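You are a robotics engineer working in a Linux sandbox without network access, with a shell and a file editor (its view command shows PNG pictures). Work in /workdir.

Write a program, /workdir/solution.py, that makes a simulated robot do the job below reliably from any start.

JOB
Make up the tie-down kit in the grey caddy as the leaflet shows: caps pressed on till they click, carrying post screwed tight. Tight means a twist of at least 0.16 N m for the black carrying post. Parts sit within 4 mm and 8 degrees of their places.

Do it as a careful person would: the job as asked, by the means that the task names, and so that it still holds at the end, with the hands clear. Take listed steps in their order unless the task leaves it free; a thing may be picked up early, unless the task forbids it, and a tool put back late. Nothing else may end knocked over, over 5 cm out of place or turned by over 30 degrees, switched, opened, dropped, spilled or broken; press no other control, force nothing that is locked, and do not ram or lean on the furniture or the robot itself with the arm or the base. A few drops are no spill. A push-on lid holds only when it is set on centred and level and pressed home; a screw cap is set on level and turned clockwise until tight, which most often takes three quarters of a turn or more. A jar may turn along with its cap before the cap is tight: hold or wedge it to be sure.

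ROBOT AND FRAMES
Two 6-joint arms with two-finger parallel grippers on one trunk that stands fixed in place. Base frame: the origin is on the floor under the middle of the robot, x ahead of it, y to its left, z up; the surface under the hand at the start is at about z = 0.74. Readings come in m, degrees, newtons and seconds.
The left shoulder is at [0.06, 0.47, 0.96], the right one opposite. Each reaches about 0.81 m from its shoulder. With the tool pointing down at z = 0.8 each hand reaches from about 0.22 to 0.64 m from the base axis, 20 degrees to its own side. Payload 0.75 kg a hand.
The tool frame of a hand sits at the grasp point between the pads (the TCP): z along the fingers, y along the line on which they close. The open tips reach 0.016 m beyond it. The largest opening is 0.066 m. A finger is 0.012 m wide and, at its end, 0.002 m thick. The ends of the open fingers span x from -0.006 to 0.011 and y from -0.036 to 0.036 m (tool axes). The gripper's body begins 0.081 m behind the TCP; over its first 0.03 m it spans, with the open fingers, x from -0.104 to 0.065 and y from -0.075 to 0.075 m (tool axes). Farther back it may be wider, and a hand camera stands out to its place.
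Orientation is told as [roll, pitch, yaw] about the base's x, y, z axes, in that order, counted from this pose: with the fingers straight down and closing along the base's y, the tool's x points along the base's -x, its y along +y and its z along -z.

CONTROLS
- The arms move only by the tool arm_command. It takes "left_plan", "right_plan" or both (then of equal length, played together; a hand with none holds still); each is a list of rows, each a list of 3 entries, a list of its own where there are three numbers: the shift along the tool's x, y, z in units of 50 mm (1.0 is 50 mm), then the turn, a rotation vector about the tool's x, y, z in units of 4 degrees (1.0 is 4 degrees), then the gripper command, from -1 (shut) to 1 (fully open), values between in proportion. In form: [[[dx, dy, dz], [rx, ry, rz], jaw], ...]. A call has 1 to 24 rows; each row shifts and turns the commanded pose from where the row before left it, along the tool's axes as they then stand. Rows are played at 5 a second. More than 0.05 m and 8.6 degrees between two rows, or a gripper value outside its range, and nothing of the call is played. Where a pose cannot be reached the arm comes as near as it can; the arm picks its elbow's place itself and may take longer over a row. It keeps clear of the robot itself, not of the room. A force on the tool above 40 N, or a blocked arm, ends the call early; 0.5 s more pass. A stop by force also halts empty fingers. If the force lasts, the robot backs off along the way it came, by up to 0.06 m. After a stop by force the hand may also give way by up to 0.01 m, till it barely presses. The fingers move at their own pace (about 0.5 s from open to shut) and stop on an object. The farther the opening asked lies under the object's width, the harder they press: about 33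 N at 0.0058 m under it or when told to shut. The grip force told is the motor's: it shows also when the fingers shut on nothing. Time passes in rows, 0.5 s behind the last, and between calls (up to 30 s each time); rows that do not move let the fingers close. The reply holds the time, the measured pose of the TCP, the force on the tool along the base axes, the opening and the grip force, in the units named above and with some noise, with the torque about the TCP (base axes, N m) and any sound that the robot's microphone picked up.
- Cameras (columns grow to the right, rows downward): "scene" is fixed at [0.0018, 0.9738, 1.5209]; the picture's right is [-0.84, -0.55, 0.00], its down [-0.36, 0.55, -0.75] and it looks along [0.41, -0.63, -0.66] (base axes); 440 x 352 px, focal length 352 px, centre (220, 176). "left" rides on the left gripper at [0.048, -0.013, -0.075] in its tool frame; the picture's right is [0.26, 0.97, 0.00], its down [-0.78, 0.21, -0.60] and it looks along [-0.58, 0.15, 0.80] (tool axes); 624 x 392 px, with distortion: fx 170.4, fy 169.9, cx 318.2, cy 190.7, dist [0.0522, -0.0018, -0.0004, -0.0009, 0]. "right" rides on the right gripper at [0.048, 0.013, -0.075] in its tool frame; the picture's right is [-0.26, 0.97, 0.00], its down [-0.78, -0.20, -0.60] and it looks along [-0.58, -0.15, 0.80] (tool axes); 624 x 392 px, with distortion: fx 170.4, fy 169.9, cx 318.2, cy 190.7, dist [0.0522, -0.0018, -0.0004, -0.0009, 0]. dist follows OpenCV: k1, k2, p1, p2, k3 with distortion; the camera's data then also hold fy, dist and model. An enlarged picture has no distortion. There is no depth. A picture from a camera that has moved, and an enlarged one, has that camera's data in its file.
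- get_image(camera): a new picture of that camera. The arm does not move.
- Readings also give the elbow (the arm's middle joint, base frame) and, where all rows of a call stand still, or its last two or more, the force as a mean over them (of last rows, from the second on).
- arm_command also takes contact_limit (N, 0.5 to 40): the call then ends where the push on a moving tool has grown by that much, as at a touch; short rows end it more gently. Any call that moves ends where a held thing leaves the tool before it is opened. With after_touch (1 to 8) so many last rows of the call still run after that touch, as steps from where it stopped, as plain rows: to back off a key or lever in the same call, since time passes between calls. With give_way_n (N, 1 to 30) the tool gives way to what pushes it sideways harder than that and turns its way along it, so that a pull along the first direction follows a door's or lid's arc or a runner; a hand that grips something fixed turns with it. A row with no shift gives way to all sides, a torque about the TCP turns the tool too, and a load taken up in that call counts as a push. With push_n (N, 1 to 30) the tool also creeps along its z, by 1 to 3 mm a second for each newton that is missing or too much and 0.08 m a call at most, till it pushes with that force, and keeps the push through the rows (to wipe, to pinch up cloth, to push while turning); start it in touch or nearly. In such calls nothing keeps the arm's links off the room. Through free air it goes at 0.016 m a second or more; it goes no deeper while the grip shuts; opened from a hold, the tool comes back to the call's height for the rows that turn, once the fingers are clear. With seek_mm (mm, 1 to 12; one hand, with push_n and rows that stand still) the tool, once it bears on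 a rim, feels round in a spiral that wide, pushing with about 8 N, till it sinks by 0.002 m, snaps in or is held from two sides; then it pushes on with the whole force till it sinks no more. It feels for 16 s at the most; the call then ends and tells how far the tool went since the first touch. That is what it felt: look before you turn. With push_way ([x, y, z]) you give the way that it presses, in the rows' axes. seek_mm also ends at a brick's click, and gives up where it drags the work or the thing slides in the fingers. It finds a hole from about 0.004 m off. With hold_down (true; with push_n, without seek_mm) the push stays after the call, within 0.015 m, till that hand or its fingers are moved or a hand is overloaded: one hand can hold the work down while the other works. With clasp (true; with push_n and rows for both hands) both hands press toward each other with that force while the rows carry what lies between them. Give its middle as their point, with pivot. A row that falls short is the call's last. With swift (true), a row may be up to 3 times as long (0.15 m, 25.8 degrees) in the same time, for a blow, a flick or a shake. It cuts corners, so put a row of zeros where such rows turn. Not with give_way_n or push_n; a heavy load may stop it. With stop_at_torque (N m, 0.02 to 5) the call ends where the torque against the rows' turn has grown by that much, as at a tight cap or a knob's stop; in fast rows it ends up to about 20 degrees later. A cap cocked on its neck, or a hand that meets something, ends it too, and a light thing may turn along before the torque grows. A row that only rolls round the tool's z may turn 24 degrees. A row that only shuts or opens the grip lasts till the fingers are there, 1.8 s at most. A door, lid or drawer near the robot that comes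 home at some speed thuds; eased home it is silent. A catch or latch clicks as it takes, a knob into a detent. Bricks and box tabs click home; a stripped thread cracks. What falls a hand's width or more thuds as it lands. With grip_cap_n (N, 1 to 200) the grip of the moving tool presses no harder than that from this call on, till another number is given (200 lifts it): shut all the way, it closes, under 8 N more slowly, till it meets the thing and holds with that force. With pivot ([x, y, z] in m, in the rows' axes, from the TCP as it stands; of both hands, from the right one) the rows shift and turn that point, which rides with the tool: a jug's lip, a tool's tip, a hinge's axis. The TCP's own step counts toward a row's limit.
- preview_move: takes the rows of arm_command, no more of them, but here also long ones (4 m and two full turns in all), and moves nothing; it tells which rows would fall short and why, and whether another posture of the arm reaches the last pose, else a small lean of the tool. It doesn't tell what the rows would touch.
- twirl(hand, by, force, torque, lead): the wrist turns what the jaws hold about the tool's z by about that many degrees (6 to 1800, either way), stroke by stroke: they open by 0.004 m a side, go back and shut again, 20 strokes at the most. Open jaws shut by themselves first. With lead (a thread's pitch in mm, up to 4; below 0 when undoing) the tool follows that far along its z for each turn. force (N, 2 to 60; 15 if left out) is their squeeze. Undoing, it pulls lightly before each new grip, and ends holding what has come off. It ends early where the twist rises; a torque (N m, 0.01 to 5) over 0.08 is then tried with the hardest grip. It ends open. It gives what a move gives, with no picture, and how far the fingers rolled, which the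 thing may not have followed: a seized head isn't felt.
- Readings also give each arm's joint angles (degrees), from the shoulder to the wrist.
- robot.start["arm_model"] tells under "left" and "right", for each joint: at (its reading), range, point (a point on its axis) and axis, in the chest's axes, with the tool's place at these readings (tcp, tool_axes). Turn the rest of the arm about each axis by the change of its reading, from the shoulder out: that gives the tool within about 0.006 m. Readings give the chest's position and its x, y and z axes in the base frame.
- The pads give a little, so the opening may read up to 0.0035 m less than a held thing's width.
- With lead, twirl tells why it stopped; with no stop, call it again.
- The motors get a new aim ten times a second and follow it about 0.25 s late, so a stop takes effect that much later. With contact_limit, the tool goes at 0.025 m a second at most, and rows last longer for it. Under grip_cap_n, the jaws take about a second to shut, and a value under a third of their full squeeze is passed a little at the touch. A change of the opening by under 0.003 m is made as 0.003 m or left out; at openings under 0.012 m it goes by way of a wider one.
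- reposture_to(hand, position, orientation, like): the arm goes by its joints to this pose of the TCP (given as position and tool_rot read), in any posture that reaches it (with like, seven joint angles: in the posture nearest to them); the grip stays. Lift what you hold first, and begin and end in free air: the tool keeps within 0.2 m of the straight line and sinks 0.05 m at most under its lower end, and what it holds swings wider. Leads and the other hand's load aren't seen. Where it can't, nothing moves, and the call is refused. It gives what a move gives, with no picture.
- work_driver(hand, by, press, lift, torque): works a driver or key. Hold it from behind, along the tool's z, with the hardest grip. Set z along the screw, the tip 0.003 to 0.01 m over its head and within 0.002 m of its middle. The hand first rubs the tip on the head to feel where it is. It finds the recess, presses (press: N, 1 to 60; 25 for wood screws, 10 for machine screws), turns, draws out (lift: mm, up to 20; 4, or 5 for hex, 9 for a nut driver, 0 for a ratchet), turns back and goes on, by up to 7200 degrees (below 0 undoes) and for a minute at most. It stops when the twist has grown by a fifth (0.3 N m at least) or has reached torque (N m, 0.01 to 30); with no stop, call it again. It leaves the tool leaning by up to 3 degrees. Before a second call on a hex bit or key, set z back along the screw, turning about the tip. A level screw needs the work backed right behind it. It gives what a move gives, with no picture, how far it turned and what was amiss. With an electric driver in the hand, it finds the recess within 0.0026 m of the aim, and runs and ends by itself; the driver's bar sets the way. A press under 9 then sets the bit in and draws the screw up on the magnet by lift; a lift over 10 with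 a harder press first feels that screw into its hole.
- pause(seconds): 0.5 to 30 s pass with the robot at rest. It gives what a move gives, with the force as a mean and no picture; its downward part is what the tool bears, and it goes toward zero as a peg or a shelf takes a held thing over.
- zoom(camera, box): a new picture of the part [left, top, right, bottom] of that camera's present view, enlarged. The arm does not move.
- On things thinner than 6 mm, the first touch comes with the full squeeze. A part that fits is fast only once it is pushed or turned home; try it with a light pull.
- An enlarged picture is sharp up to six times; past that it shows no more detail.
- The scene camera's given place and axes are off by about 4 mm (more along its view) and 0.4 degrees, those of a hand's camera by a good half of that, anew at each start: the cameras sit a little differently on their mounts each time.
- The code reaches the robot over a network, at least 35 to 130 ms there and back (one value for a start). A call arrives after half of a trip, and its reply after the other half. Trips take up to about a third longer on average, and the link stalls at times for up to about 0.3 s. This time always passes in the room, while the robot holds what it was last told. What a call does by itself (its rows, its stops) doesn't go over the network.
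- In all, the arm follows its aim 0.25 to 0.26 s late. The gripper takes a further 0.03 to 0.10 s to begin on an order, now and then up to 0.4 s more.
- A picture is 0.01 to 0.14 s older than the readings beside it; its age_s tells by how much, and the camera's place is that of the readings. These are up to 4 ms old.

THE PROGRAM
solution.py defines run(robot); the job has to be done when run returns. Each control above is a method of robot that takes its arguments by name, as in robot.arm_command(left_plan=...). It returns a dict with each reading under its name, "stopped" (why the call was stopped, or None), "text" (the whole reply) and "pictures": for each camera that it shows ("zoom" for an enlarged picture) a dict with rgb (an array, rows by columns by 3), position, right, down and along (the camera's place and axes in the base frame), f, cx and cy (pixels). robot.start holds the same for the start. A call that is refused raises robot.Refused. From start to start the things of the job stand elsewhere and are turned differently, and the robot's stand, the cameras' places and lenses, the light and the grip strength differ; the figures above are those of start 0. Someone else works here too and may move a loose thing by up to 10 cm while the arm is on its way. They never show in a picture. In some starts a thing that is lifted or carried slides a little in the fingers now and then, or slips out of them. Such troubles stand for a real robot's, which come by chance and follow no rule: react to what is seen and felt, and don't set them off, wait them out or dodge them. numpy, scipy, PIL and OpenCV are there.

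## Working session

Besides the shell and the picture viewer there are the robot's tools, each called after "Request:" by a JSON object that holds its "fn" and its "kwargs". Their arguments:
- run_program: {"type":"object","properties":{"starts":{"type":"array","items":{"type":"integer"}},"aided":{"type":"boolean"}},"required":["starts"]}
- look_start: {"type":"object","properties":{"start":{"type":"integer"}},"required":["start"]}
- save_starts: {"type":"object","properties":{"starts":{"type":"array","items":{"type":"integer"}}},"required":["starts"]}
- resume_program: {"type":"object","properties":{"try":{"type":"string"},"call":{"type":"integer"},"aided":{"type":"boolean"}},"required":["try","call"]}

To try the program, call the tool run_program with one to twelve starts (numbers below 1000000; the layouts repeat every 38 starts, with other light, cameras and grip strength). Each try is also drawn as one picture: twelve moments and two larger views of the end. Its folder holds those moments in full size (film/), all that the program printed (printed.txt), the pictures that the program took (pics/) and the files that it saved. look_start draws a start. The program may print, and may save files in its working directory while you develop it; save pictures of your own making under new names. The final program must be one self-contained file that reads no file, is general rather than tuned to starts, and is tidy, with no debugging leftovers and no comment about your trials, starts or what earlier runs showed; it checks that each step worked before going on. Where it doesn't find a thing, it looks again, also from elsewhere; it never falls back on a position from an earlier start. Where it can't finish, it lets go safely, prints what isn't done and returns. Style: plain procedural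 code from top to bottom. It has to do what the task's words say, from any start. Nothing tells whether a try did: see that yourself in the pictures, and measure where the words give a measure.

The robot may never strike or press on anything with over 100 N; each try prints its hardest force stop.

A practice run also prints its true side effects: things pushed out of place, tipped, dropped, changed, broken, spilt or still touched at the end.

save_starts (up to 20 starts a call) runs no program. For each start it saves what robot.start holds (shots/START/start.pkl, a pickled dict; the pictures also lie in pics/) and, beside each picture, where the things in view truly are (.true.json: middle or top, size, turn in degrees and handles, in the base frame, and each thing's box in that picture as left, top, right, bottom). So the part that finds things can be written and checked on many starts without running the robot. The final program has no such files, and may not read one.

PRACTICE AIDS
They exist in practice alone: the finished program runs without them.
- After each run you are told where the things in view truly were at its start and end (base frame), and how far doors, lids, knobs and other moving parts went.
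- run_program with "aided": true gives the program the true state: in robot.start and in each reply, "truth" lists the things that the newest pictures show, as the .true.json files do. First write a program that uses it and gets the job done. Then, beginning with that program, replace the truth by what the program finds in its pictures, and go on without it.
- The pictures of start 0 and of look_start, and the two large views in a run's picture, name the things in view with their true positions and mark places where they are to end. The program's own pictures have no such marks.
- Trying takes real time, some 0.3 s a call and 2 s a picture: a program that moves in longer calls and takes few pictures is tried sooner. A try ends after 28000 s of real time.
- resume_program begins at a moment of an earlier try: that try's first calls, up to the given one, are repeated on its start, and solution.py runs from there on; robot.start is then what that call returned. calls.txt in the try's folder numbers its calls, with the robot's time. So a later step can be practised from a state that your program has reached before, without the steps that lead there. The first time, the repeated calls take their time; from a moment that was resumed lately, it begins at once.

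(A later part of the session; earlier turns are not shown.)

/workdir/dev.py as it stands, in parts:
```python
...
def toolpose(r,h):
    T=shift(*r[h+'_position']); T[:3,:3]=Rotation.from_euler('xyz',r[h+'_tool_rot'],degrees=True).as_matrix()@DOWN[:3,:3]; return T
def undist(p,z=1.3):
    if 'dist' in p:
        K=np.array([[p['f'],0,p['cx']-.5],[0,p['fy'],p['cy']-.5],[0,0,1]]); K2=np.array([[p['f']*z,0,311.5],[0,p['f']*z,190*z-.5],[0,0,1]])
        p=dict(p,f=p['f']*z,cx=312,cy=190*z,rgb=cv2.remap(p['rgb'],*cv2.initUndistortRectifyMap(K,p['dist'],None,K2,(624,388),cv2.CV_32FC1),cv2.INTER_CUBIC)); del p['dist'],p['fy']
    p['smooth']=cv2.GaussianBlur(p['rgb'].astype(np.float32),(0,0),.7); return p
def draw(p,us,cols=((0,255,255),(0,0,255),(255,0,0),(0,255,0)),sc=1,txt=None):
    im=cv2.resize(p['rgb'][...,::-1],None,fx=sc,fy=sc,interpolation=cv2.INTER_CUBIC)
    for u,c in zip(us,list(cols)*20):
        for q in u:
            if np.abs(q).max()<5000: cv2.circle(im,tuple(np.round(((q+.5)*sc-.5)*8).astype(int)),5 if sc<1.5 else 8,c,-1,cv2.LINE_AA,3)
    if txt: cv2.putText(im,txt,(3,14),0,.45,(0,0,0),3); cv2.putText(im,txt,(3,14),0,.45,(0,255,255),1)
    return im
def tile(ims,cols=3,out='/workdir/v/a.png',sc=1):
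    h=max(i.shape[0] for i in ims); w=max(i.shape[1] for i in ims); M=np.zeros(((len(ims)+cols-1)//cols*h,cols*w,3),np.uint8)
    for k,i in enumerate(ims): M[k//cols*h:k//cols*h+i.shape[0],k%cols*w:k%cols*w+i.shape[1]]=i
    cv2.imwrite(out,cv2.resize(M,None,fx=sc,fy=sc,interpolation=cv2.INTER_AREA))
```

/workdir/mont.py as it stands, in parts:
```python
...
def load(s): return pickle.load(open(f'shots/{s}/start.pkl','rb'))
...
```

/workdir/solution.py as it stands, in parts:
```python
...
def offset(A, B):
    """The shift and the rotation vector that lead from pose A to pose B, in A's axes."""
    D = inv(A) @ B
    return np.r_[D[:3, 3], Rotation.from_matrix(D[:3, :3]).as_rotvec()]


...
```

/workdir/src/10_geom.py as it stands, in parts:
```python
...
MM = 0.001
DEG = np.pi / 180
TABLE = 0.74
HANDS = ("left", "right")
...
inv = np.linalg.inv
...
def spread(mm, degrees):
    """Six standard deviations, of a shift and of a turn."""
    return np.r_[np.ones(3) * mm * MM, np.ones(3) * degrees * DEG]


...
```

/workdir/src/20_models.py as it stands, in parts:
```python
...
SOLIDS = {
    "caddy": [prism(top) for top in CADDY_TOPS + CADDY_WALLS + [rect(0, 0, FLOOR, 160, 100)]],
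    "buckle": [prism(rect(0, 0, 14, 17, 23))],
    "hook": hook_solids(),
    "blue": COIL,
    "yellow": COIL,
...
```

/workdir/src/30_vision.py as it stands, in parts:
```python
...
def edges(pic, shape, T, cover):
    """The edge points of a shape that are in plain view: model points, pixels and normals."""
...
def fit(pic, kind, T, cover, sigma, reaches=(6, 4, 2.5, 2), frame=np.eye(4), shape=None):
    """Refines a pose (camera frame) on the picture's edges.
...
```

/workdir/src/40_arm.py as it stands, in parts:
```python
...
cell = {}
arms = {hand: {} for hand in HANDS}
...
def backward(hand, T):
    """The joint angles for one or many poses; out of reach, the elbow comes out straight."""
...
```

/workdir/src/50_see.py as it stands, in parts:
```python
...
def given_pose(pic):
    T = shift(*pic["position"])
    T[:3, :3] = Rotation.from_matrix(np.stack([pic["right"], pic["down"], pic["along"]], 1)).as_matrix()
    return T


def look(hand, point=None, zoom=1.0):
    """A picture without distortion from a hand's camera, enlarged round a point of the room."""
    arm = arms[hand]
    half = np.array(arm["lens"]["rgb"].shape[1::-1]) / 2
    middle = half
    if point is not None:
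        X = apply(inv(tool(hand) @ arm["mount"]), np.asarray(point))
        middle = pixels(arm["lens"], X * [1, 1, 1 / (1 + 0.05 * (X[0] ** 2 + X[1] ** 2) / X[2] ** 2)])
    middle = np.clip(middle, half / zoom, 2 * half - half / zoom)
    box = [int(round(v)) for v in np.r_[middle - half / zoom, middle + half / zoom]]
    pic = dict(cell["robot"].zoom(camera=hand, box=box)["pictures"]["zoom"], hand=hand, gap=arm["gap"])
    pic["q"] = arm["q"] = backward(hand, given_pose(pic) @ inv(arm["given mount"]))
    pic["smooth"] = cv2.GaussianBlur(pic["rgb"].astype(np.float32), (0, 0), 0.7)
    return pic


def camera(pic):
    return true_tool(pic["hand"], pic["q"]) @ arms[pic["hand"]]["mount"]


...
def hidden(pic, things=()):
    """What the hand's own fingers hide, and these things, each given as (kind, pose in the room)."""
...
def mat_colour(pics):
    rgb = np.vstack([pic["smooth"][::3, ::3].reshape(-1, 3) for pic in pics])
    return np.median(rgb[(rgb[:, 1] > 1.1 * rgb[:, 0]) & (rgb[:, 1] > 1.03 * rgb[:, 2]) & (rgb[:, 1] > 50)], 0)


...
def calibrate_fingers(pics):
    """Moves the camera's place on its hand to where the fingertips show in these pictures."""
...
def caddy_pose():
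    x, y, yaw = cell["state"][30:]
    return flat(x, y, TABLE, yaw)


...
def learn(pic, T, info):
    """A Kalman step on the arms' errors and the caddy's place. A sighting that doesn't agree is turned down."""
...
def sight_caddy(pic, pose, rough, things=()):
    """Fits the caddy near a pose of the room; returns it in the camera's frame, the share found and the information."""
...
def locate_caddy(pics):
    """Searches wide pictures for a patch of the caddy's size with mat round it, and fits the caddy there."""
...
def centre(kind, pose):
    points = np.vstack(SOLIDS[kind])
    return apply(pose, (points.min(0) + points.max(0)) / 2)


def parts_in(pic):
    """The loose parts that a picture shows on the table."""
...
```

View /workdir/v/a.png

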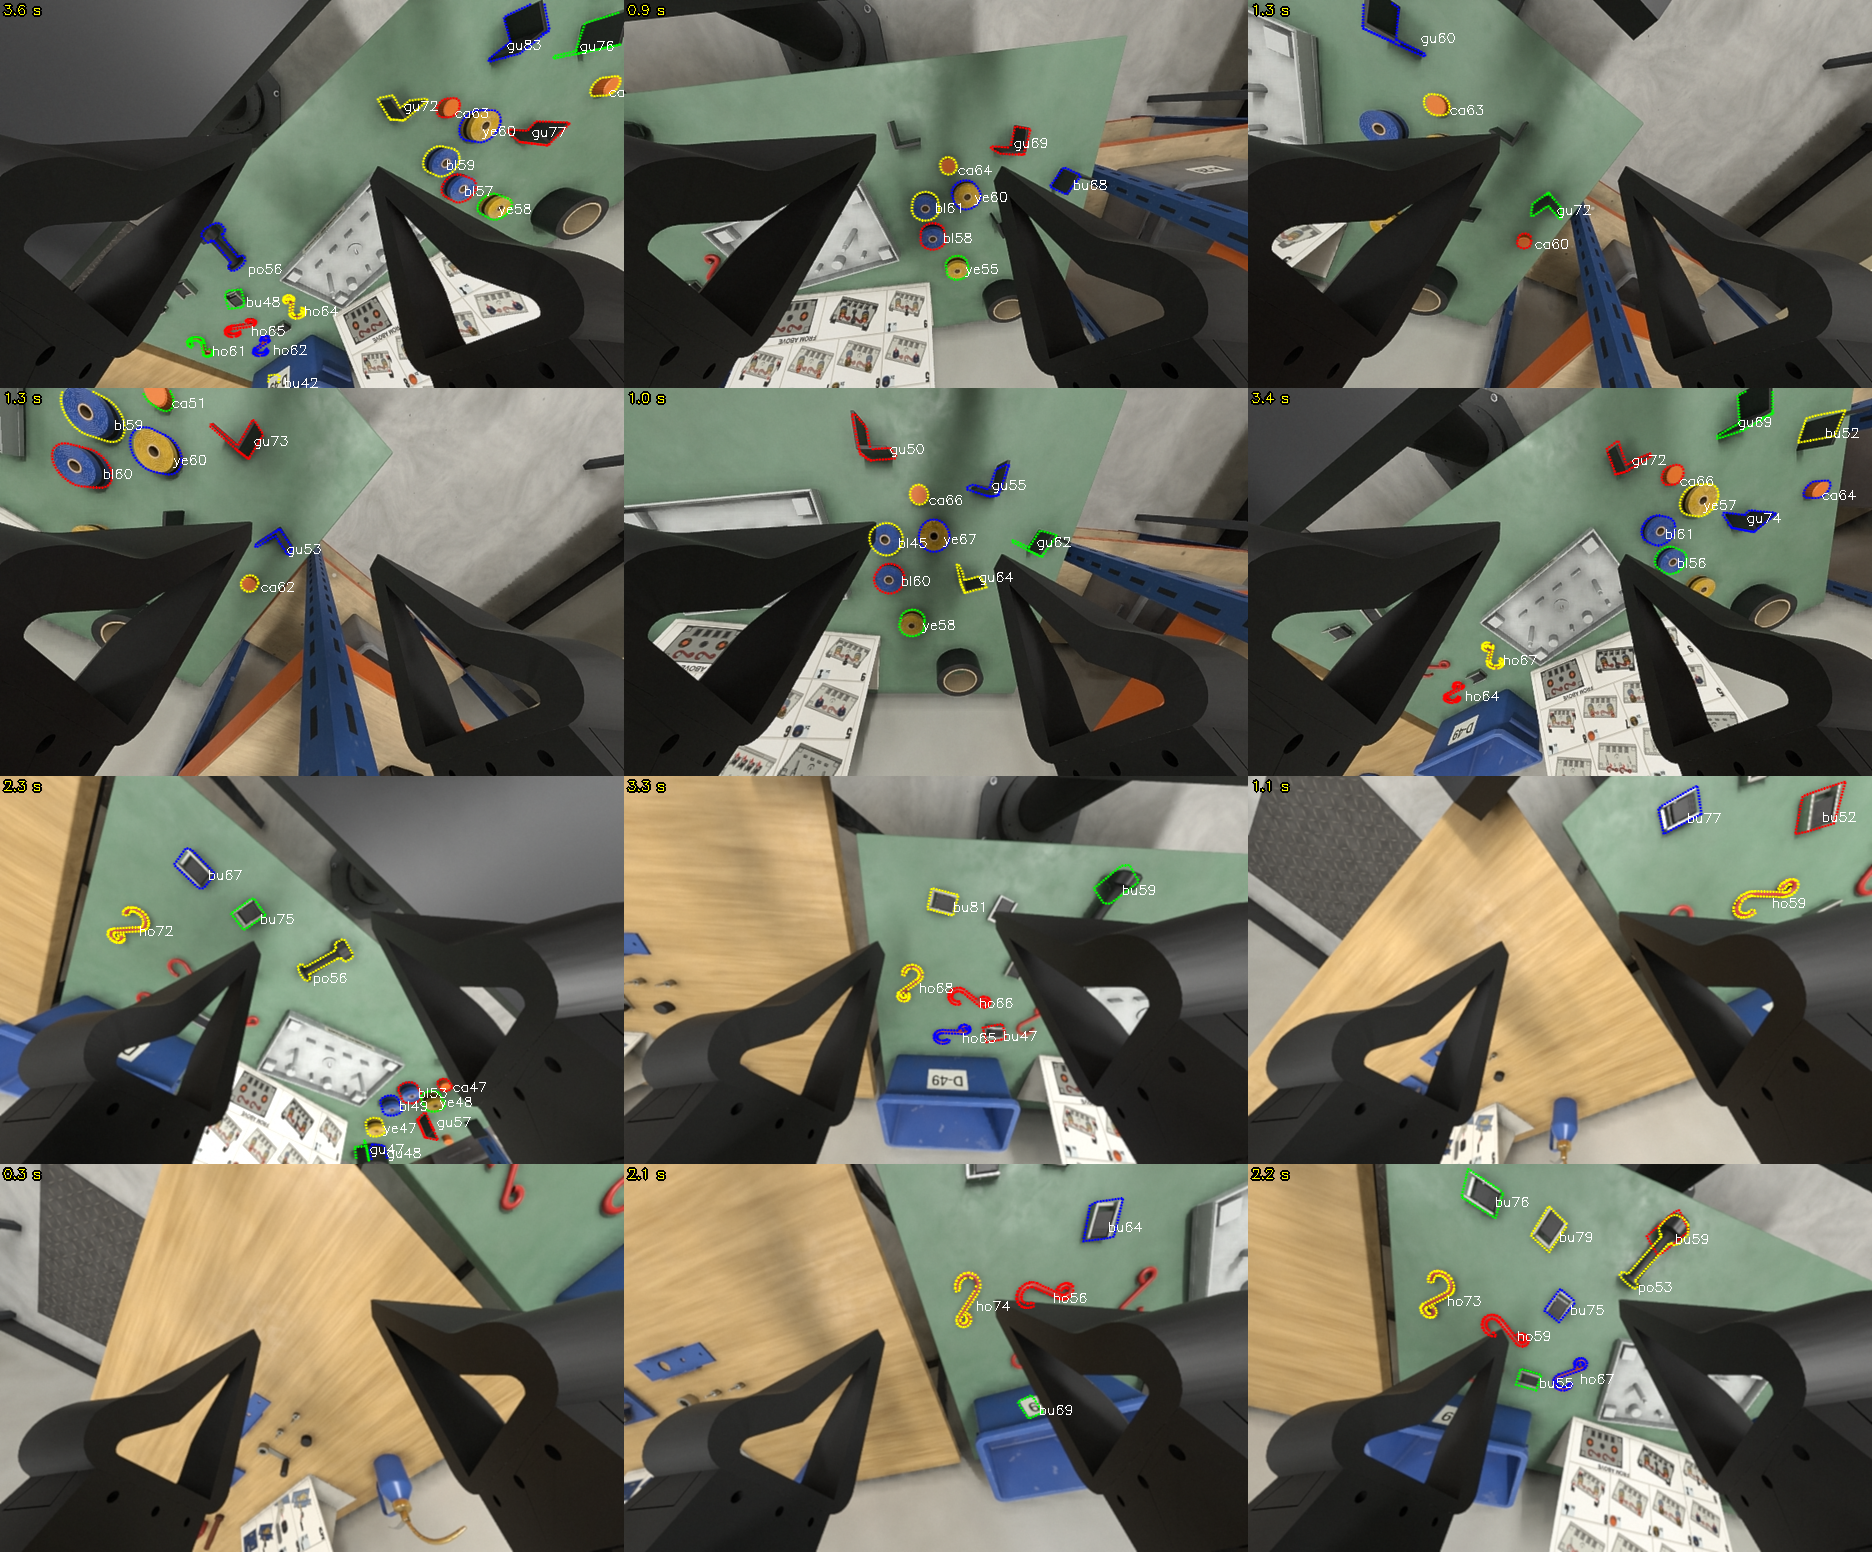

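```bash
cd /workdir; cat >> dev.py <<'E'
def setup(n):
    s=pickle.load(open(f'/workdir/shots/{n}/start.pkl','rb')); cell['state']=np.zeros(33); cell['covariance']=np.diag(np.r_[ERROR_SPREAD,ERROR_SPREAD,.1,.1,.1]**2); loose.clear()
    for k,h in enumerate(HANDS):
        M=inv(toolpose(s,h))@given_pose(s['pictures'][h]); arms[h].update({'errors':cell['state'][15*k:15*k+15],'mount':M,'given mount':M})
    return s
def topic(e):
    p=undist(e['p']); p.update(hand=e['h'],tag=e['tag'],gap=e['r'][e['h']+'_finger_gap'],q=backward(e['h'],given_pose(p)@inv(arms[e['h']]['given mount']))); return p
E
cat > /tmp/a.py <<'E'
exec(open('dev.py').read())
ims=[]
for n in (0,27):
    setup(n); P=[topic(e) for e in pickle.load(open(f'runs/009_start{n}/log.pkl','rb')) if e['h']!='scene']
    for h in HANDS:
        Q=[p for p in P if p['hand']==h]; arms[h]['mat']=mat_colour(Q)
        for p in Q:
            if p['f']>300 and p['gap']>.06:
                calibrate_fingers([p]); print('  ',p['tag'],p['f'],(arms[h]['mount']-arms[h]['given mount'])[:3,3]/MM)
        calibrate_fingers([p for p in Q if p['f']>300 and p['gap']>.06])
    L=[p for p in P if p['tag'].startswith(('left','zleft'))]; print(locate_caddy(L[3:9]))
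    for p in L[3:]+[p for p in P if p['tag'].startswith(('right','zright'))]:
        T,f,info=sight_caddy(p,caddy_pose(),True); ok=f>.45 and learn(p,T,info)
        if not ok: print('rejected',p['tag'],f)
    print(cell['state'][30:]/[MM,MM,DEG],[(arms[h]['errors'][:3]/MM,arms[h]['errors'][3:9]/DEG,arms[h]['errors'][9:12]/MM,arms[h]['errors'][12:]/DEG) for h in HANDS])
    cell['table']=np.ones(PLACES.shape[:2],np.uint8)
    for p in P:
        if p['tag'][:-1] in('post','cap','guard'):
            k=p['tag'][:-1]; p['clear']=hidden(p)==0; F=[f for f in parts_in(p) if f['kind']==k]
            for f in F[:1]:
                V=inv(camera(p)); T,fo,info=fit(p,k,V@f['pose'],hidden(p),spread(15,2),(14,10,8,6,4,3,2)); c=centre(k,inv(V)@T); print(p['tag'],round(fo,2),c/MM,(camera(p)[2,3]-TABLE)/MM,(inv(V)@T)[2,:3])
                if k=='post': ims.append(draw(p,[edges(p,SOLIDS[k],T,hidden(p))[1]]))
tile(ims,3)
E
python3 /tmp/a.py
```

```text
   leaf 544.6 [0. 0. 0.]
   leaf2 541.4 [0.04 1.39 2.12]
   cap0 609.8 [0.04 1.39 2.12]
   cap1 598.1 [0.43 1.56 1.  ]
   cap2 599.3 [0.41 1.53 1.04]
   cap3 608.5 [ 0.17 -0.06  0.06]
   guard0 606.0 [ 0.17 -0.06  0.06]
   guard1 596.8 [0.41 1.55 1.02]
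   guard2 596.0 [0.41 1.52 1.  ]
   guard3 607.9 [0.41 1.52 1.  ]
   zleft0 309.1 [0.37 1.57 1.17]
   zleft5 309.1 [0.39 1.57 1.08]
   zleft10 309.1 [0.36 1.54 1.18]
   zleft15 309.1 [0.35 1.53 1.16]
   zleft20 309.1 [0.37 1.51 1.06]
   zright0 309.1 [-1.95 -1.63  1.94]
   zright5 309.1 [-1.96 -1.64  1.92]
   post0 388.5 [-1.95 -1.67  2.  ]
   post1 377.4 [-1.92 -1.65  1.97]
   post2 376.5 [-1.93 -1.66  1.96]
   post3 379.4 [-1.93 -1.66  1.97]
True
[526.8  266.66 -91.33] [(array([-0.62,  0.25, -0.14]), array([ 0.02,  0.01,  0.3 , -1.44, -0.31,  3.7 ]), array([-0.64, -0.56,  0.06]), array([-0.06,  0.07,  0.15])), (array([ 0.62, -0.24,  0.09]), array([-0.65,  0.04,  0.38, -0.04,  1.93, -0.96]), array([-0.59, -0.24,  0.27]), array([ 0.02, -0.1 , -0.04]))]
cap0 0.97 [391.42 472.71 744.52] 206.1285077355235 [-0. -0.  1.]
cap1 0.94 [392.29 472.79 744.18] 186.94396212867227 [0.02 0.   1.  ]
cap2 0.97 [391.45 473.35 744.15] 193.9350809983288 [0.01 0.02 1.  ]
cap3 0.94 [391.89 472.01 744.55] 163.20734600713104 [0. 0. 1.]
guard1 0.83 [306.96 679.75 759.57] 179.34696888838275 [-0.01 -0.    1.  ]
guard2 0.98 [306.2  681.36 758.6 ] 183.68908471805034 [-0.01 -0.01  1.  ]
guard3 0.76 [306.3  678.44 760.08] 158.93874371100515 [-0.01  0.02  1.  ]
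post0 0.93 [380.04  23.67 783.62] 228.94774306653431 [-1.    0.04  0.03]
post1 0.92 [355.5  -12.55 744.18] 188.87187051625165 [-1. -0.  0.]
post2 0.94 [365.04   1.12 758.39] 187.4539281196038 [-1.    0.    0.01]
post3 0.88 [365.61   1.65 758.25] 205.25993669576613 [-1.   -0.01  0.03]
   zleft0 309.1 [ 1.19  0.85 -1.07]
   zleft5 309.1 [ 1.18  0.83 -1.16]
   zleft10 309.1 [ 1.17  0.83 -1.03]
   zleft15 309.1 [ 1.19  0.79 -1.18]
   zleft20 309.1 [ 1.13  0.83 -1.04]
   zright0 309.1 [-0.7   1.04 -1.26]
   zright5 309.1 [-0.7   1.   -1.27]
True
[411.51  97.98 -88.8 ] [(array([-0.63,  0.28, -0.97]), array([-0.06, -0.14,  0.18,  0.22, -0.32,  3.53]), array([-0.56, -0.56,  1.09]), array([-0.  ,  0.39,  0.14])), (array([ 0.64, -0.28, -0.84]), array([-0.6 ,  0.31, -0.35,  1.45,  0.75,  2.43]), array([0.12, 0.08, 0.81]), array([0.02, 0.01, 0.1 ]))]
```

View /workdir/v/a.png

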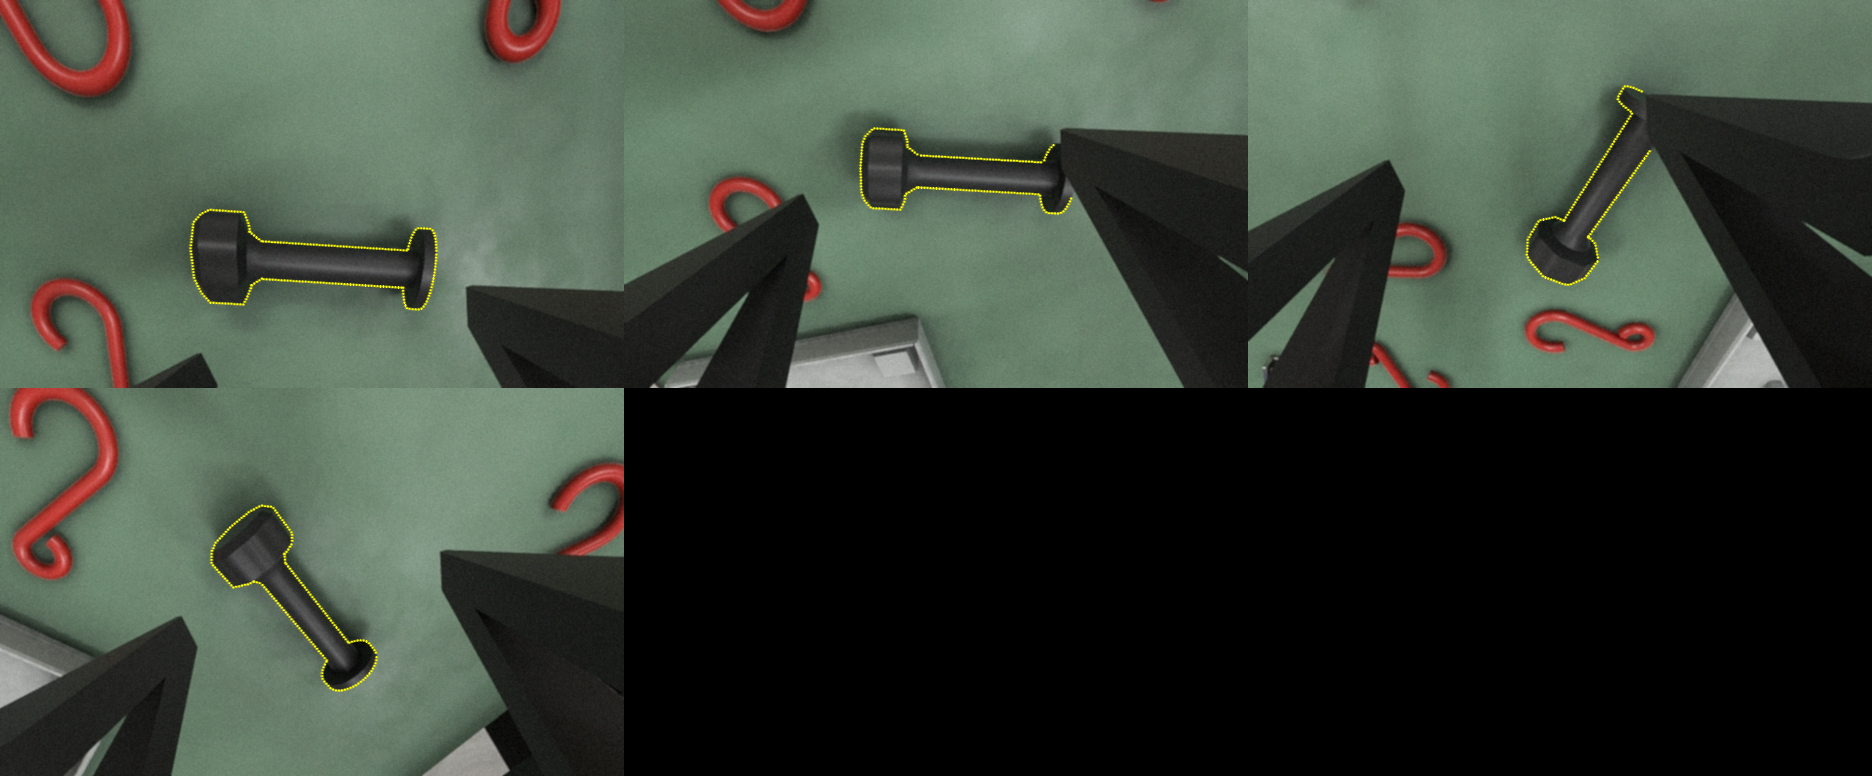

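```bash
cd /workdir; cat > /tmp/a.py <<'E'
exec(open('dev.py').read())
P=pickle.load(open(f'runs/009_start0/log.pkl','rb'))
for a,b in zip(P,P[1:]):
    if a['tag']==b['tag']+'_w' or b['tag']=='z'+a['tag']:
        print(b['tag'],offset(given_pose(a['p']),given_pose(b['p']))/spread(1,1),b['p']['f'],b['p']['cx'],b['p']['cy'], offset(toolpose(b['r'],b['h']),given_pose(b['p']))[:3]/MM)
E
python3 /tmp/a.py; sed -n 37,80p runs/009_start0/solution.py
```

```text
leaf [ 0.01 -0.18  0.21 -0.01  0.   -0.01] 544.6 305.9 584.2 [ 47.61 -13.5  -74.19]
cap0 [ 0.22 -0.21  0.21 -0.01 -0.01 -0.  ] 609.8 250.5 589.2 [ 48.07 -12.77 -74.39]
cap1 [ 0.03 -0.14  0.03  0.01  0.    0.  ] 598.1 315.5 334.6 [ 48.59 -13.19 -74.85]
cap2 [-0.12 -0.15 -0.11 -0.    0.03 -0.04] 599.3 335.8 352.0 [ 48.65 -12.97 -74.78]
cap3 [ 0.07  0.04  0.06 -0.   -0.02  0.03] 608.5 257.5 551.9 [ 47.49 -12.8  -74.81]
guard0 [ 0.07  0.04  0.15  0.   -0.    0.  ] 606.0 235.6 556.8 [ 47.36 -12.4  -74.67]
guard1 [ 0.08 -0.24 -0.17 -0.02  0.02 -0.01] 596.8 297.0 317.2 [ 48.91 -13.34 -75.02]
guard2 [-0.01 -0.03 -0.14  0.01 -0.01 -0.04] 596.0 337.3 303.3 [ 48.27 -12.79 -75.35]
guard3 [ 0.15 -0.07  0.04 -0.03 -0.07 -0.03] 607.9 260.9 528.1 [ 47.78 -12.64 -74.71]
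zleft0 [ 0. -0.  0. -0.  0.  0.] 309.1 311.5 327.8 [ 47.45 -12.36 -75.37]
zleft5 [ 0.    0.    0.   -0.    0.01  0.  ] 309.1 311.5 327.8 [ 47.31 -12.46 -75.01]
zleft10 [-0.  0.  0.  0.  0.  0.] 309.1 311.5 327.8 [ 47.08 -13.25 -75.08]
zleft15 [ 0.  0.  0. -0.  0. -0.] 309.1 311.5 327.8 [ 47.26 -12.48 -74.99]
zleft20 [ 0.  0. -0. -0.  0. -0.] 309.1 311.5 327.8 [ 47.72 -12.89 -74.94]
zright0 [ 0. -0. -0. -0.  0. -0.] 309.1 311.5 327.8 [ 47.68  12.59 -74.64]
zright5 [-0.  0.  0. -0.  0.  0.] 309.1 311.5 327.8 [ 47.49  12.46 -74.76]
post0 [ 0.12  0.05  0.04  0.02  0.01 -0.  ] 388.5 331.5 414.1 [ 47.66  12.57 -75.02]
post1 [-0.26  1.43 -1.21 -0.53 -0.12 -0.1 ] 377.4 305.7 252.9 [ 47.59  12.4  -77.14]
post2 [ 0.01 -0.08 -0.06 -0.   -0.01  0.  ] 376.5 267.4 218.9 [ 47.95  12.91 -74.69]
post3 [-0.17 -0.09 -0.07 -0.    0.06 -0.08] 379.4 308.7 287.5 [ 47.98  12.3  -74.82]
def run(robot):
    import io,contextlib
    e=Ex(robot)
    T=robot.start['truth']; cad=[t for t in T if 'caddy' in t['name']][0]; C=np.array(cad['centre'])
    s0=abs(C[1]-.263)<.002
    with contextlib.redirect_stdout(io.StringIO()):
        e.go('right',[0.3,-0.35,1.0],[0,0,0])
        if s0:
            e.go('left',[0.62,0.19,0.90],[0,-50,0])
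            e.shot('left','leaf_w'); e.shot('left','leaf',[220,0,420,126]); e.shot('left','leaf2',[220,40,420,166])
            e.go('left',[0.45,0.4,0.95],[0,0,0])
            for name,X in [('cap',[0.393,0.476,0.748]),('guard',[0.306,0.683,0.762])]:
                for j,(yaw,d,z,pit) in enumerate([(0,0.04,0.86,0),(0,-0.02,0.85,0),(70,-0.02,0.85,0),(-60,-0.02,0.85,-25)]):
                    c,s=np.cos(np.radians(yaw)),np.sin(np.radians(yaw))
                    e.go('left',[X[0]+d*c,X[1]+d*s,z+0.01],[0,pit,yaw])
                    e.at('left',f'{name}{j}',X,3.5)
                e.go('left',[X[0],X[1],0.92],[0,0,0])
        rs=np.random.RandomState(1)
        for h in ('left','right'):
            sh=np.array([.06,.47 if h=='left' else -.47]); az=np.degrees(np.arctan2(*(C[:2]-sh)[::-1]))
            for k in range(22 if h=='left' else 10):
                for _ in range(1000):
                    rot=[rs.uniform(-5,5),rs.uniform(-35,10),az+rs.uniform(-100,100)*(1 if h=='left' else .4)]
                    p=np.array([C[0]+rs.uniform(-.2,.1),C[1]+rs.uniform(-.3,.25),rs.uniform(.87,.93)]); R=rpy(rot)
                    w=p-.2*R[:,2]; d=C-(p+R@[.048,0,-.075]); d/=np.linalg.norm(d)
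                    if np.linalg.norm(w-[*sh,.96])<.59 and p[0]>.28 and p[0]<.58 and d@R@[-.35,0,.94]>.85: break
                else: continue
                e.go(h,p,rot); e.go(h,p,rot); e.shot(h,f'{h}{k}')
                if k%5==0: e.shot(h,f'z{h}{k}',[140,0,496,224])
            if s0:
                for j,jaw in enumerate([1,.5,0,-.5,-.8,-1]):
                    e.go(h,p,rot,jaw=jaw); e.go(h,p,rot,jaw=jaw); e.shot(h,f'fin{h}{j}')
            e.go(h,[0.3,.4*np.sign(sh[1]),1.0],[0,0,0])
        if s0:
            X=[0.37,0.0,0.755]
            for j,(yaw,d,z,pit) in enumerate([(90,0.04,0.88,0),(90,-0.03,0.86,0),(20,-0.06,0.86,0),(140,-0.03,0.86,0)]):
                c,s=np.cos(np.radians(yaw)),np.sin(np.radians(yaw))
                e.go('right',[X[0]+d*c,X[1]+d*s,z+0.01],[0,pit,yaw])
                e.at('right',f'post{j}',X,2.2)
    e.save()
```

```bash
cd /workdir; cat > /tmp/a.py <<'E'
exec(open('dev.py').read())
setup(0); E=[e for e in pickle.load(open(f'runs/009_start0/log.pkl','rb')) if e['tag'].startswith('post')]
P=[topic(e) for e in E]; arms['right']['mat']=mat_colour(P); cell['table']=np.ones(PLACES.shape[:2],np.uint8); cell['state'][30:]=.529,.272,-1.6
ims=[]
for e,p in zip(E,P):
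    F=[f for f in parts_in(p)]
    for f in F:
        k=f['kind']
        V=inv(camera(p)); T,fo,info=fit(p,k,V@f['pose'],hidden(p),spread(15,2),(14,10,8,6,4,3,2)); c=centre(k,inv(V)@T); print(p['tag'],k,round(fo,2),centre(k,f['pose'])/MM,c/MM,camera(p)[:3,3]/MM,given_pose(p)[:3,3]/MM,e['r']['right_position'],e['r']['t'],e['r']['stopped'])
    ims.append(draw(p,[],txt=p['tag']))
tile(ims,4,sc=.7)
E
python3 /tmp/a.py
```

```text
post0_w hook 0.89 [530.37  60.76 744.  ] [506.38  54.77 777.5 ] [354.7 -13.3 971.6] [354.7 -13.3 971.6] [0.369, 0.0349, 0.8972] 155.1 None
post0_w cap 0.39 [217.04 529.33 747.25] [215.83 525.42 751.78] [354.7 -13.3 971.6] [354.7 -13.3 971.6] [0.369, 0.0349, 0.8972] 155.1 None
post0_w post 0.94 [386.41  38.36 758.  ] [376.92  33.49 785.33] [354.7 -13.3 971.6] [354.7 -13.3 971.6] [0.369, 0.0349, 0.8972] 155.1 None
post0_w buckle 0.65 [302.   461.42 747.  ] [311.53 375.92 785.28] [354.7 -13.3 971.6] [354.7 -13.3 971.6] [0.369, 0.0349, 0.8972] 155.1 None
post0_w buckle 0.17 [564.36 519.14 747.  ] [576.89 506.95 734.76] [354.7 -13.3 971.6] [354.7 -13.3 971.6] [0.369, 0.0349, 0.8972] 155.1 None
post0_w buckle 0.28 [340.21  54.37 747.  ] [332.88  53.93 721.23] [354.7 -13.3 971.6] [354.7 -13.3 971.6] [0.369, 0.0349, 0.8972] 155.1 None
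post0_w buckle 0.38 [697.09 486.36 747.  ] [719.75 464.22 740.34] [354.7 -13.3 971.6] [354.7 -13.3 971.6] [0.369, 0.0349, 0.8972] 155.1 None
post0_w buckle 0.38 [492.39 531.06 747.  ] [475.01 525.76 733.38] [354.7 -13.3 971.6] [354.7 -13.3 971.6] [0.369, 0.0349, 0.8972] 155.1 None
post0 post 0.92 [389.31  40.53 758.  ] [378.1   35.23 788.27] [354.6 -13.2 971.6] [354.6 -13.2 971.6] [0.369, 0.0349, 0.8972] 155.1 None
post0 buckle 0.21 [344.07  62.79 747.  ] [342.91  58.56 750.77] [354.6 -13.2 971.6] [354.6 -13.2 971.6] [0.369, 0.0349, 0.8972] 155.1 None
post1_w hook 0.88 [ 541.78 -127.48  744.  ] [ 555.16 -129.94  732.25] [352.  -81.4 929.6] [352.  -81.4 929.6] [0.3642, -0.0364, 0.8524] 156.6 None
post1_w cap 0.95 [237.46 328.26 747.25] [234.33 341.06 742.32] [352.  -81.4 929.6] [352.  -81.4 929.6] [0.3642, -0.0364, 0.8524] 156.6 None
post1_w buckle 0.3 [381.12 -11.98 747.  ] [380.   -12.97 736.32] [352.  -81.4 929.6] [352.  -81.4 929.6] [0.3642, -0.0364, 0.8524] 156.6 None
post1_w post 0.92 [357.66  -8.72 758.  ] [354.43  -1.94 747.48] [352.  -81.4 929.6] [352.  -81.4 929.6] [0.3642, -0.0364, 0.8524] 156.6 None
post1 buckle 0.16 [384.58  -7.51 747.  ] [374.75 -15.05 773.42] [352.4 -81.  931.4] [352.4 -81.  931.4] [0.3642, -0.0364, 0.8524] 156.6 None
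post1 post 0.91 [358.68  -6.96 758.  ] [355.78  -0.62 749.2 ] [352.4 -81.  931.4] [352.4 -81.  931.4] [0.3642, -0.0364, 0.8524] 156.6 None
post2_w hook 0.95 [260.89 -78.64 744.  ] [261.73 -78.05 743.54] [262.5 -29.1 930.5] [262.5 -29.1 930.5] [0.3108, -0.0281, 0.855] 159.1 None
post2_w hook 0.88 [500.74  40.01 744.  ] [490.44  36.78 752.17] [262.5 -29.1 930.5] [262.5 -29.1 930.5] [0.3108, -0.0281, 0.855] 159.1 None
post2_w hook 0.87 [ 571.59 -111.45  744.  ] [ 565.98 -110.06  747.55] [262.5 -29.1 930.5] [262.5 -29.1 930.5] [0.3108, -0.0281, 0.855] 159.1 None
post2_w buckle 0.21 [408.19   7.65 747.  ] [421.4   -1.75 732.87] [262.5 -29.1 930.5] [262.5 -29.1 930.5] [0.3108, -0.0281, 0.855] 159.1 None
post2_w buckle 0.9 [ 384.4  -267.48  747.  ] [ 384.95 -270.04  739.51] [262.5 -29.1 930.5] [262.5 -29.1 930.5] [0.3108, -0.0281, 0.855] 159.1 None
post2_w post 0.93 [367.17  16.22 758.  ] [362.99  16.17 764.53] [262.5 -29.1 930.5] [262.5 -29.1 930.5] [0.3108, -0.0281, 0.855] 159.1 None
post2 hook 0.84 [502.02  39.4  744.  ] [489.66  36.49 752.52] [262.4 -29.1 930.5] [262.4 -29.1 930.5] [0.3108, -0.0281, 0.855] 159.1 None
post2 post 0.93 [369.56  15.28 758.  ] [362.98  16.01 764.4 ] [262.4 -29.1 930.5] [262.4 -29.1 930.5] [0.3108, -0.0281, 0.855] 159.1 None
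post3_w hook 0.94 [499.08  37.43 744.  ] [495.79  33.55 752.12] [416.2 -65.9 949.1] [416.2 -65.9 949.1] [0.3887, -0.0248, 0.8743] 163.1 None
post3_w cap 0.0 [229.92 407.85 747.25] [229.92 407.85 747.25] [416.2 -65.9 949.1] [416.2 -65.9 949.1] [0.3887, -0.0248, 0.8743] 163.1 None
post3_w post 0.86 [367.54  13.48 758.  ] [368.53  13.41 762.07] [416.2 -65.9 949.1] [416.2 -65.9 949.1] [0.3887, -0.0248, 0.8743] 163.1 None
post3_w buckle 0.42 [298.65 357.47 747.  ] [293.17 340.82 739.9 ] [416.2 -65.9 949.1] [416.2 -65.9 949.1] [0.3887, -0.0248, 0.8743] 163.1 None
post3 hook 0.95 [499.31  37.62 744.  ] [496.25  33.97 751.25] [416.4 -65.9 949.1] [416.4 -65.9 949.1] [0.3887, -0.0248, 0.8743] 163.1 None
post3 post 0.88 [368.24  14.57 758.  ] [368.66  13.25 762.98] [416.4 -65.9 949.1] [416.4 -65.9 949.1] [0.3887, -0.0248, 0.8743] 163.1 None
post3 buckle 0.28 [173.39  47.21 747.  ] [178.12  51.55 746.4 ] [416.4 -65.9 949.1] [416.4 -65.9 949.1] [0.3887, -0.0248, 0.8743] 163.1 None
```

```bash
cd /workdir; cat > /tmp/a.py <<'E'
exec(open('dev.py').read())
setup(0); E=[e for e in pickle.load(open(f'runs/009_start0/log.pkl','rb')) if e['tag'].startswith(('post','right'))]
for e in E: print(e['tag'],e['r']['right_joint angles'],topic(e)['q']/DEG,e['r']['right_force'],e['p']['age_s'])
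tile([draw(topic(e),[],txt=e['tag']) for e in E if e['tag'].endswith('_w')],2)
E
python3 /tmp/a.py; tail -14 runs/009_start0/calls.txt
```

```text
right0 [58.8, 25.0, 0.0, 84.6, 0.9, 44.0, 4.3] [58.76 24.94 84.64  0.95 44.02  4.31] [-2.3, -4.6, 0.0] 0.025
right1 [67.7, 46.7, 0.0, 52.6, -2.7, 69.8, 7.3] [67.73 46.73 52.62 -2.66 69.81  7.33] [-4.0, -8.5, -0.8] 0.026
right2 [61.1, 46.7, 0.0, 45.2, -5.1, 78.2, 27.5] [61.14 46.61 45.34 -5.05 78.06 27.55] [-3.6, -6.2, -1.3] 0.033
right3 [63.4, 29.2, 0.0, 85.7, -23.4, 45.3, 40.8] [ 63.37  29.15  85.74 -23.4   45.22  40.88] [3.6, 5.9, -0.6] 0.032
right4 [53.6, 34.4, 0.0, 73.3, 15.3, 45.3, -33.7] [ 53.57  34.44  73.38  15.34  45.28 -33.69] [-4.6, -5.3, -1.1] 0.047
right5 [63.4, 50.0, 0.0, 43.1, -6.3, 64.6, 18.5] [63.34 49.96 43.14 -6.28 64.58 18.47] [-4.3, -9.2, -0.6] 0.034
right6 [66.3, 45.2, 0.0, 50.8, -4.1, 74.1, 26.6] [66.32 45.15 50.96 -4.11 73.99 26.64] [4.4, 8.5, 0.3] 0.039
right7 [65.5, 38.0, 0.0, 70.1, 10.3, 50.9, -15.0] [ 65.43  38.08  70.09  10.37  50.97 -14.99] [3.8, 8.4, -0.2] 0.032
right8 [67.8, 40.4, 0.0, 55.3, 0.5, 66.3, 9.8] [67.77 40.29 55.43  0.55 66.2   9.81] [-2.9, -8.3, -0.7] 0.05
right9 [53.8, 30.9, 0.0, 87.7, 26.4, 46.1, -50.7] [ 53.73  31.04  87.61  26.39  46.23 -50.62] [4.1, 5.7, -2.2] 0.024
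post0_w [58.6, 62.9, 0.0, 16.8, -0.1, 99.6, -30.1] [ 58.54  62.9   16.84  -0.13  99.58 -30.04] [-3.0, -4.1, -0.1] 0.042
post0 [58.6, 62.9, 0.0, 16.8, -0.1, 99.6, -30.1] [ 58.55  63.03  16.58  -0.13  99.73 -30.03] [-3.0, -4.1, -0.1] 0.022
post1_w [55.0, 43.6, 0.0, 62.7, -0.2, 76.1, -33.7] [ 54.98  43.45  62.88  -0.17  76.   -33.66] [5.6, 6.4, -1.7] 0.029
post1 [55.0, 43.6, 0.0, 62.7, -0.2, 76.1, -33.7] [ 54.96  43.15  62.98  -0.15  75.65 -33.69] [5.6, 6.4, -1.7] 0.032
post2_w [60.4, 38.5, 0.0, 71.7, -0.1, 71.8, 41.4] [60.49 38.43 71.75 -0.04 71.76 41.63] [3.9, 7.9, -1.5] 0.025
post2 [60.4, 38.5, 0.0, 71.7, -0.1, 71.8, 41.4] [60.5  38.42 71.77 -0.05 71.76 41.65] [3.9, 7.9, -1.5] 0.048
post3_w [53.6, 46.1, 0.0, 53.8, -0.1, 80.1, -85.0] [ 53.55  46.17  53.59  -0.11  80.2  -85.11] [-0.4, -0.8, 1.0] 0.036
post3 [53.6, 46.1, 0.0, 53.8, -0.1, 80.1, -85.0] [ 53.54  46.18  53.57  -0.11  80.21 -85.23] [-0.4, -0.8, 1.0] 0.025
172 148.4 s get_image
173 151.4 s arm_command
174 155.1 s arm_command
175 155.2 s get_image
176 155.3 s zoom
177 156.6 s arm_command
178 156.7 s get_image
179 156.7 s zoom
180 159.1 s arm_command
181 159.2 s get_image
182 159.3 s zoom
183 163.1 s arm_command
184 163.2 s get_image
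185 163.3 s zoom
```

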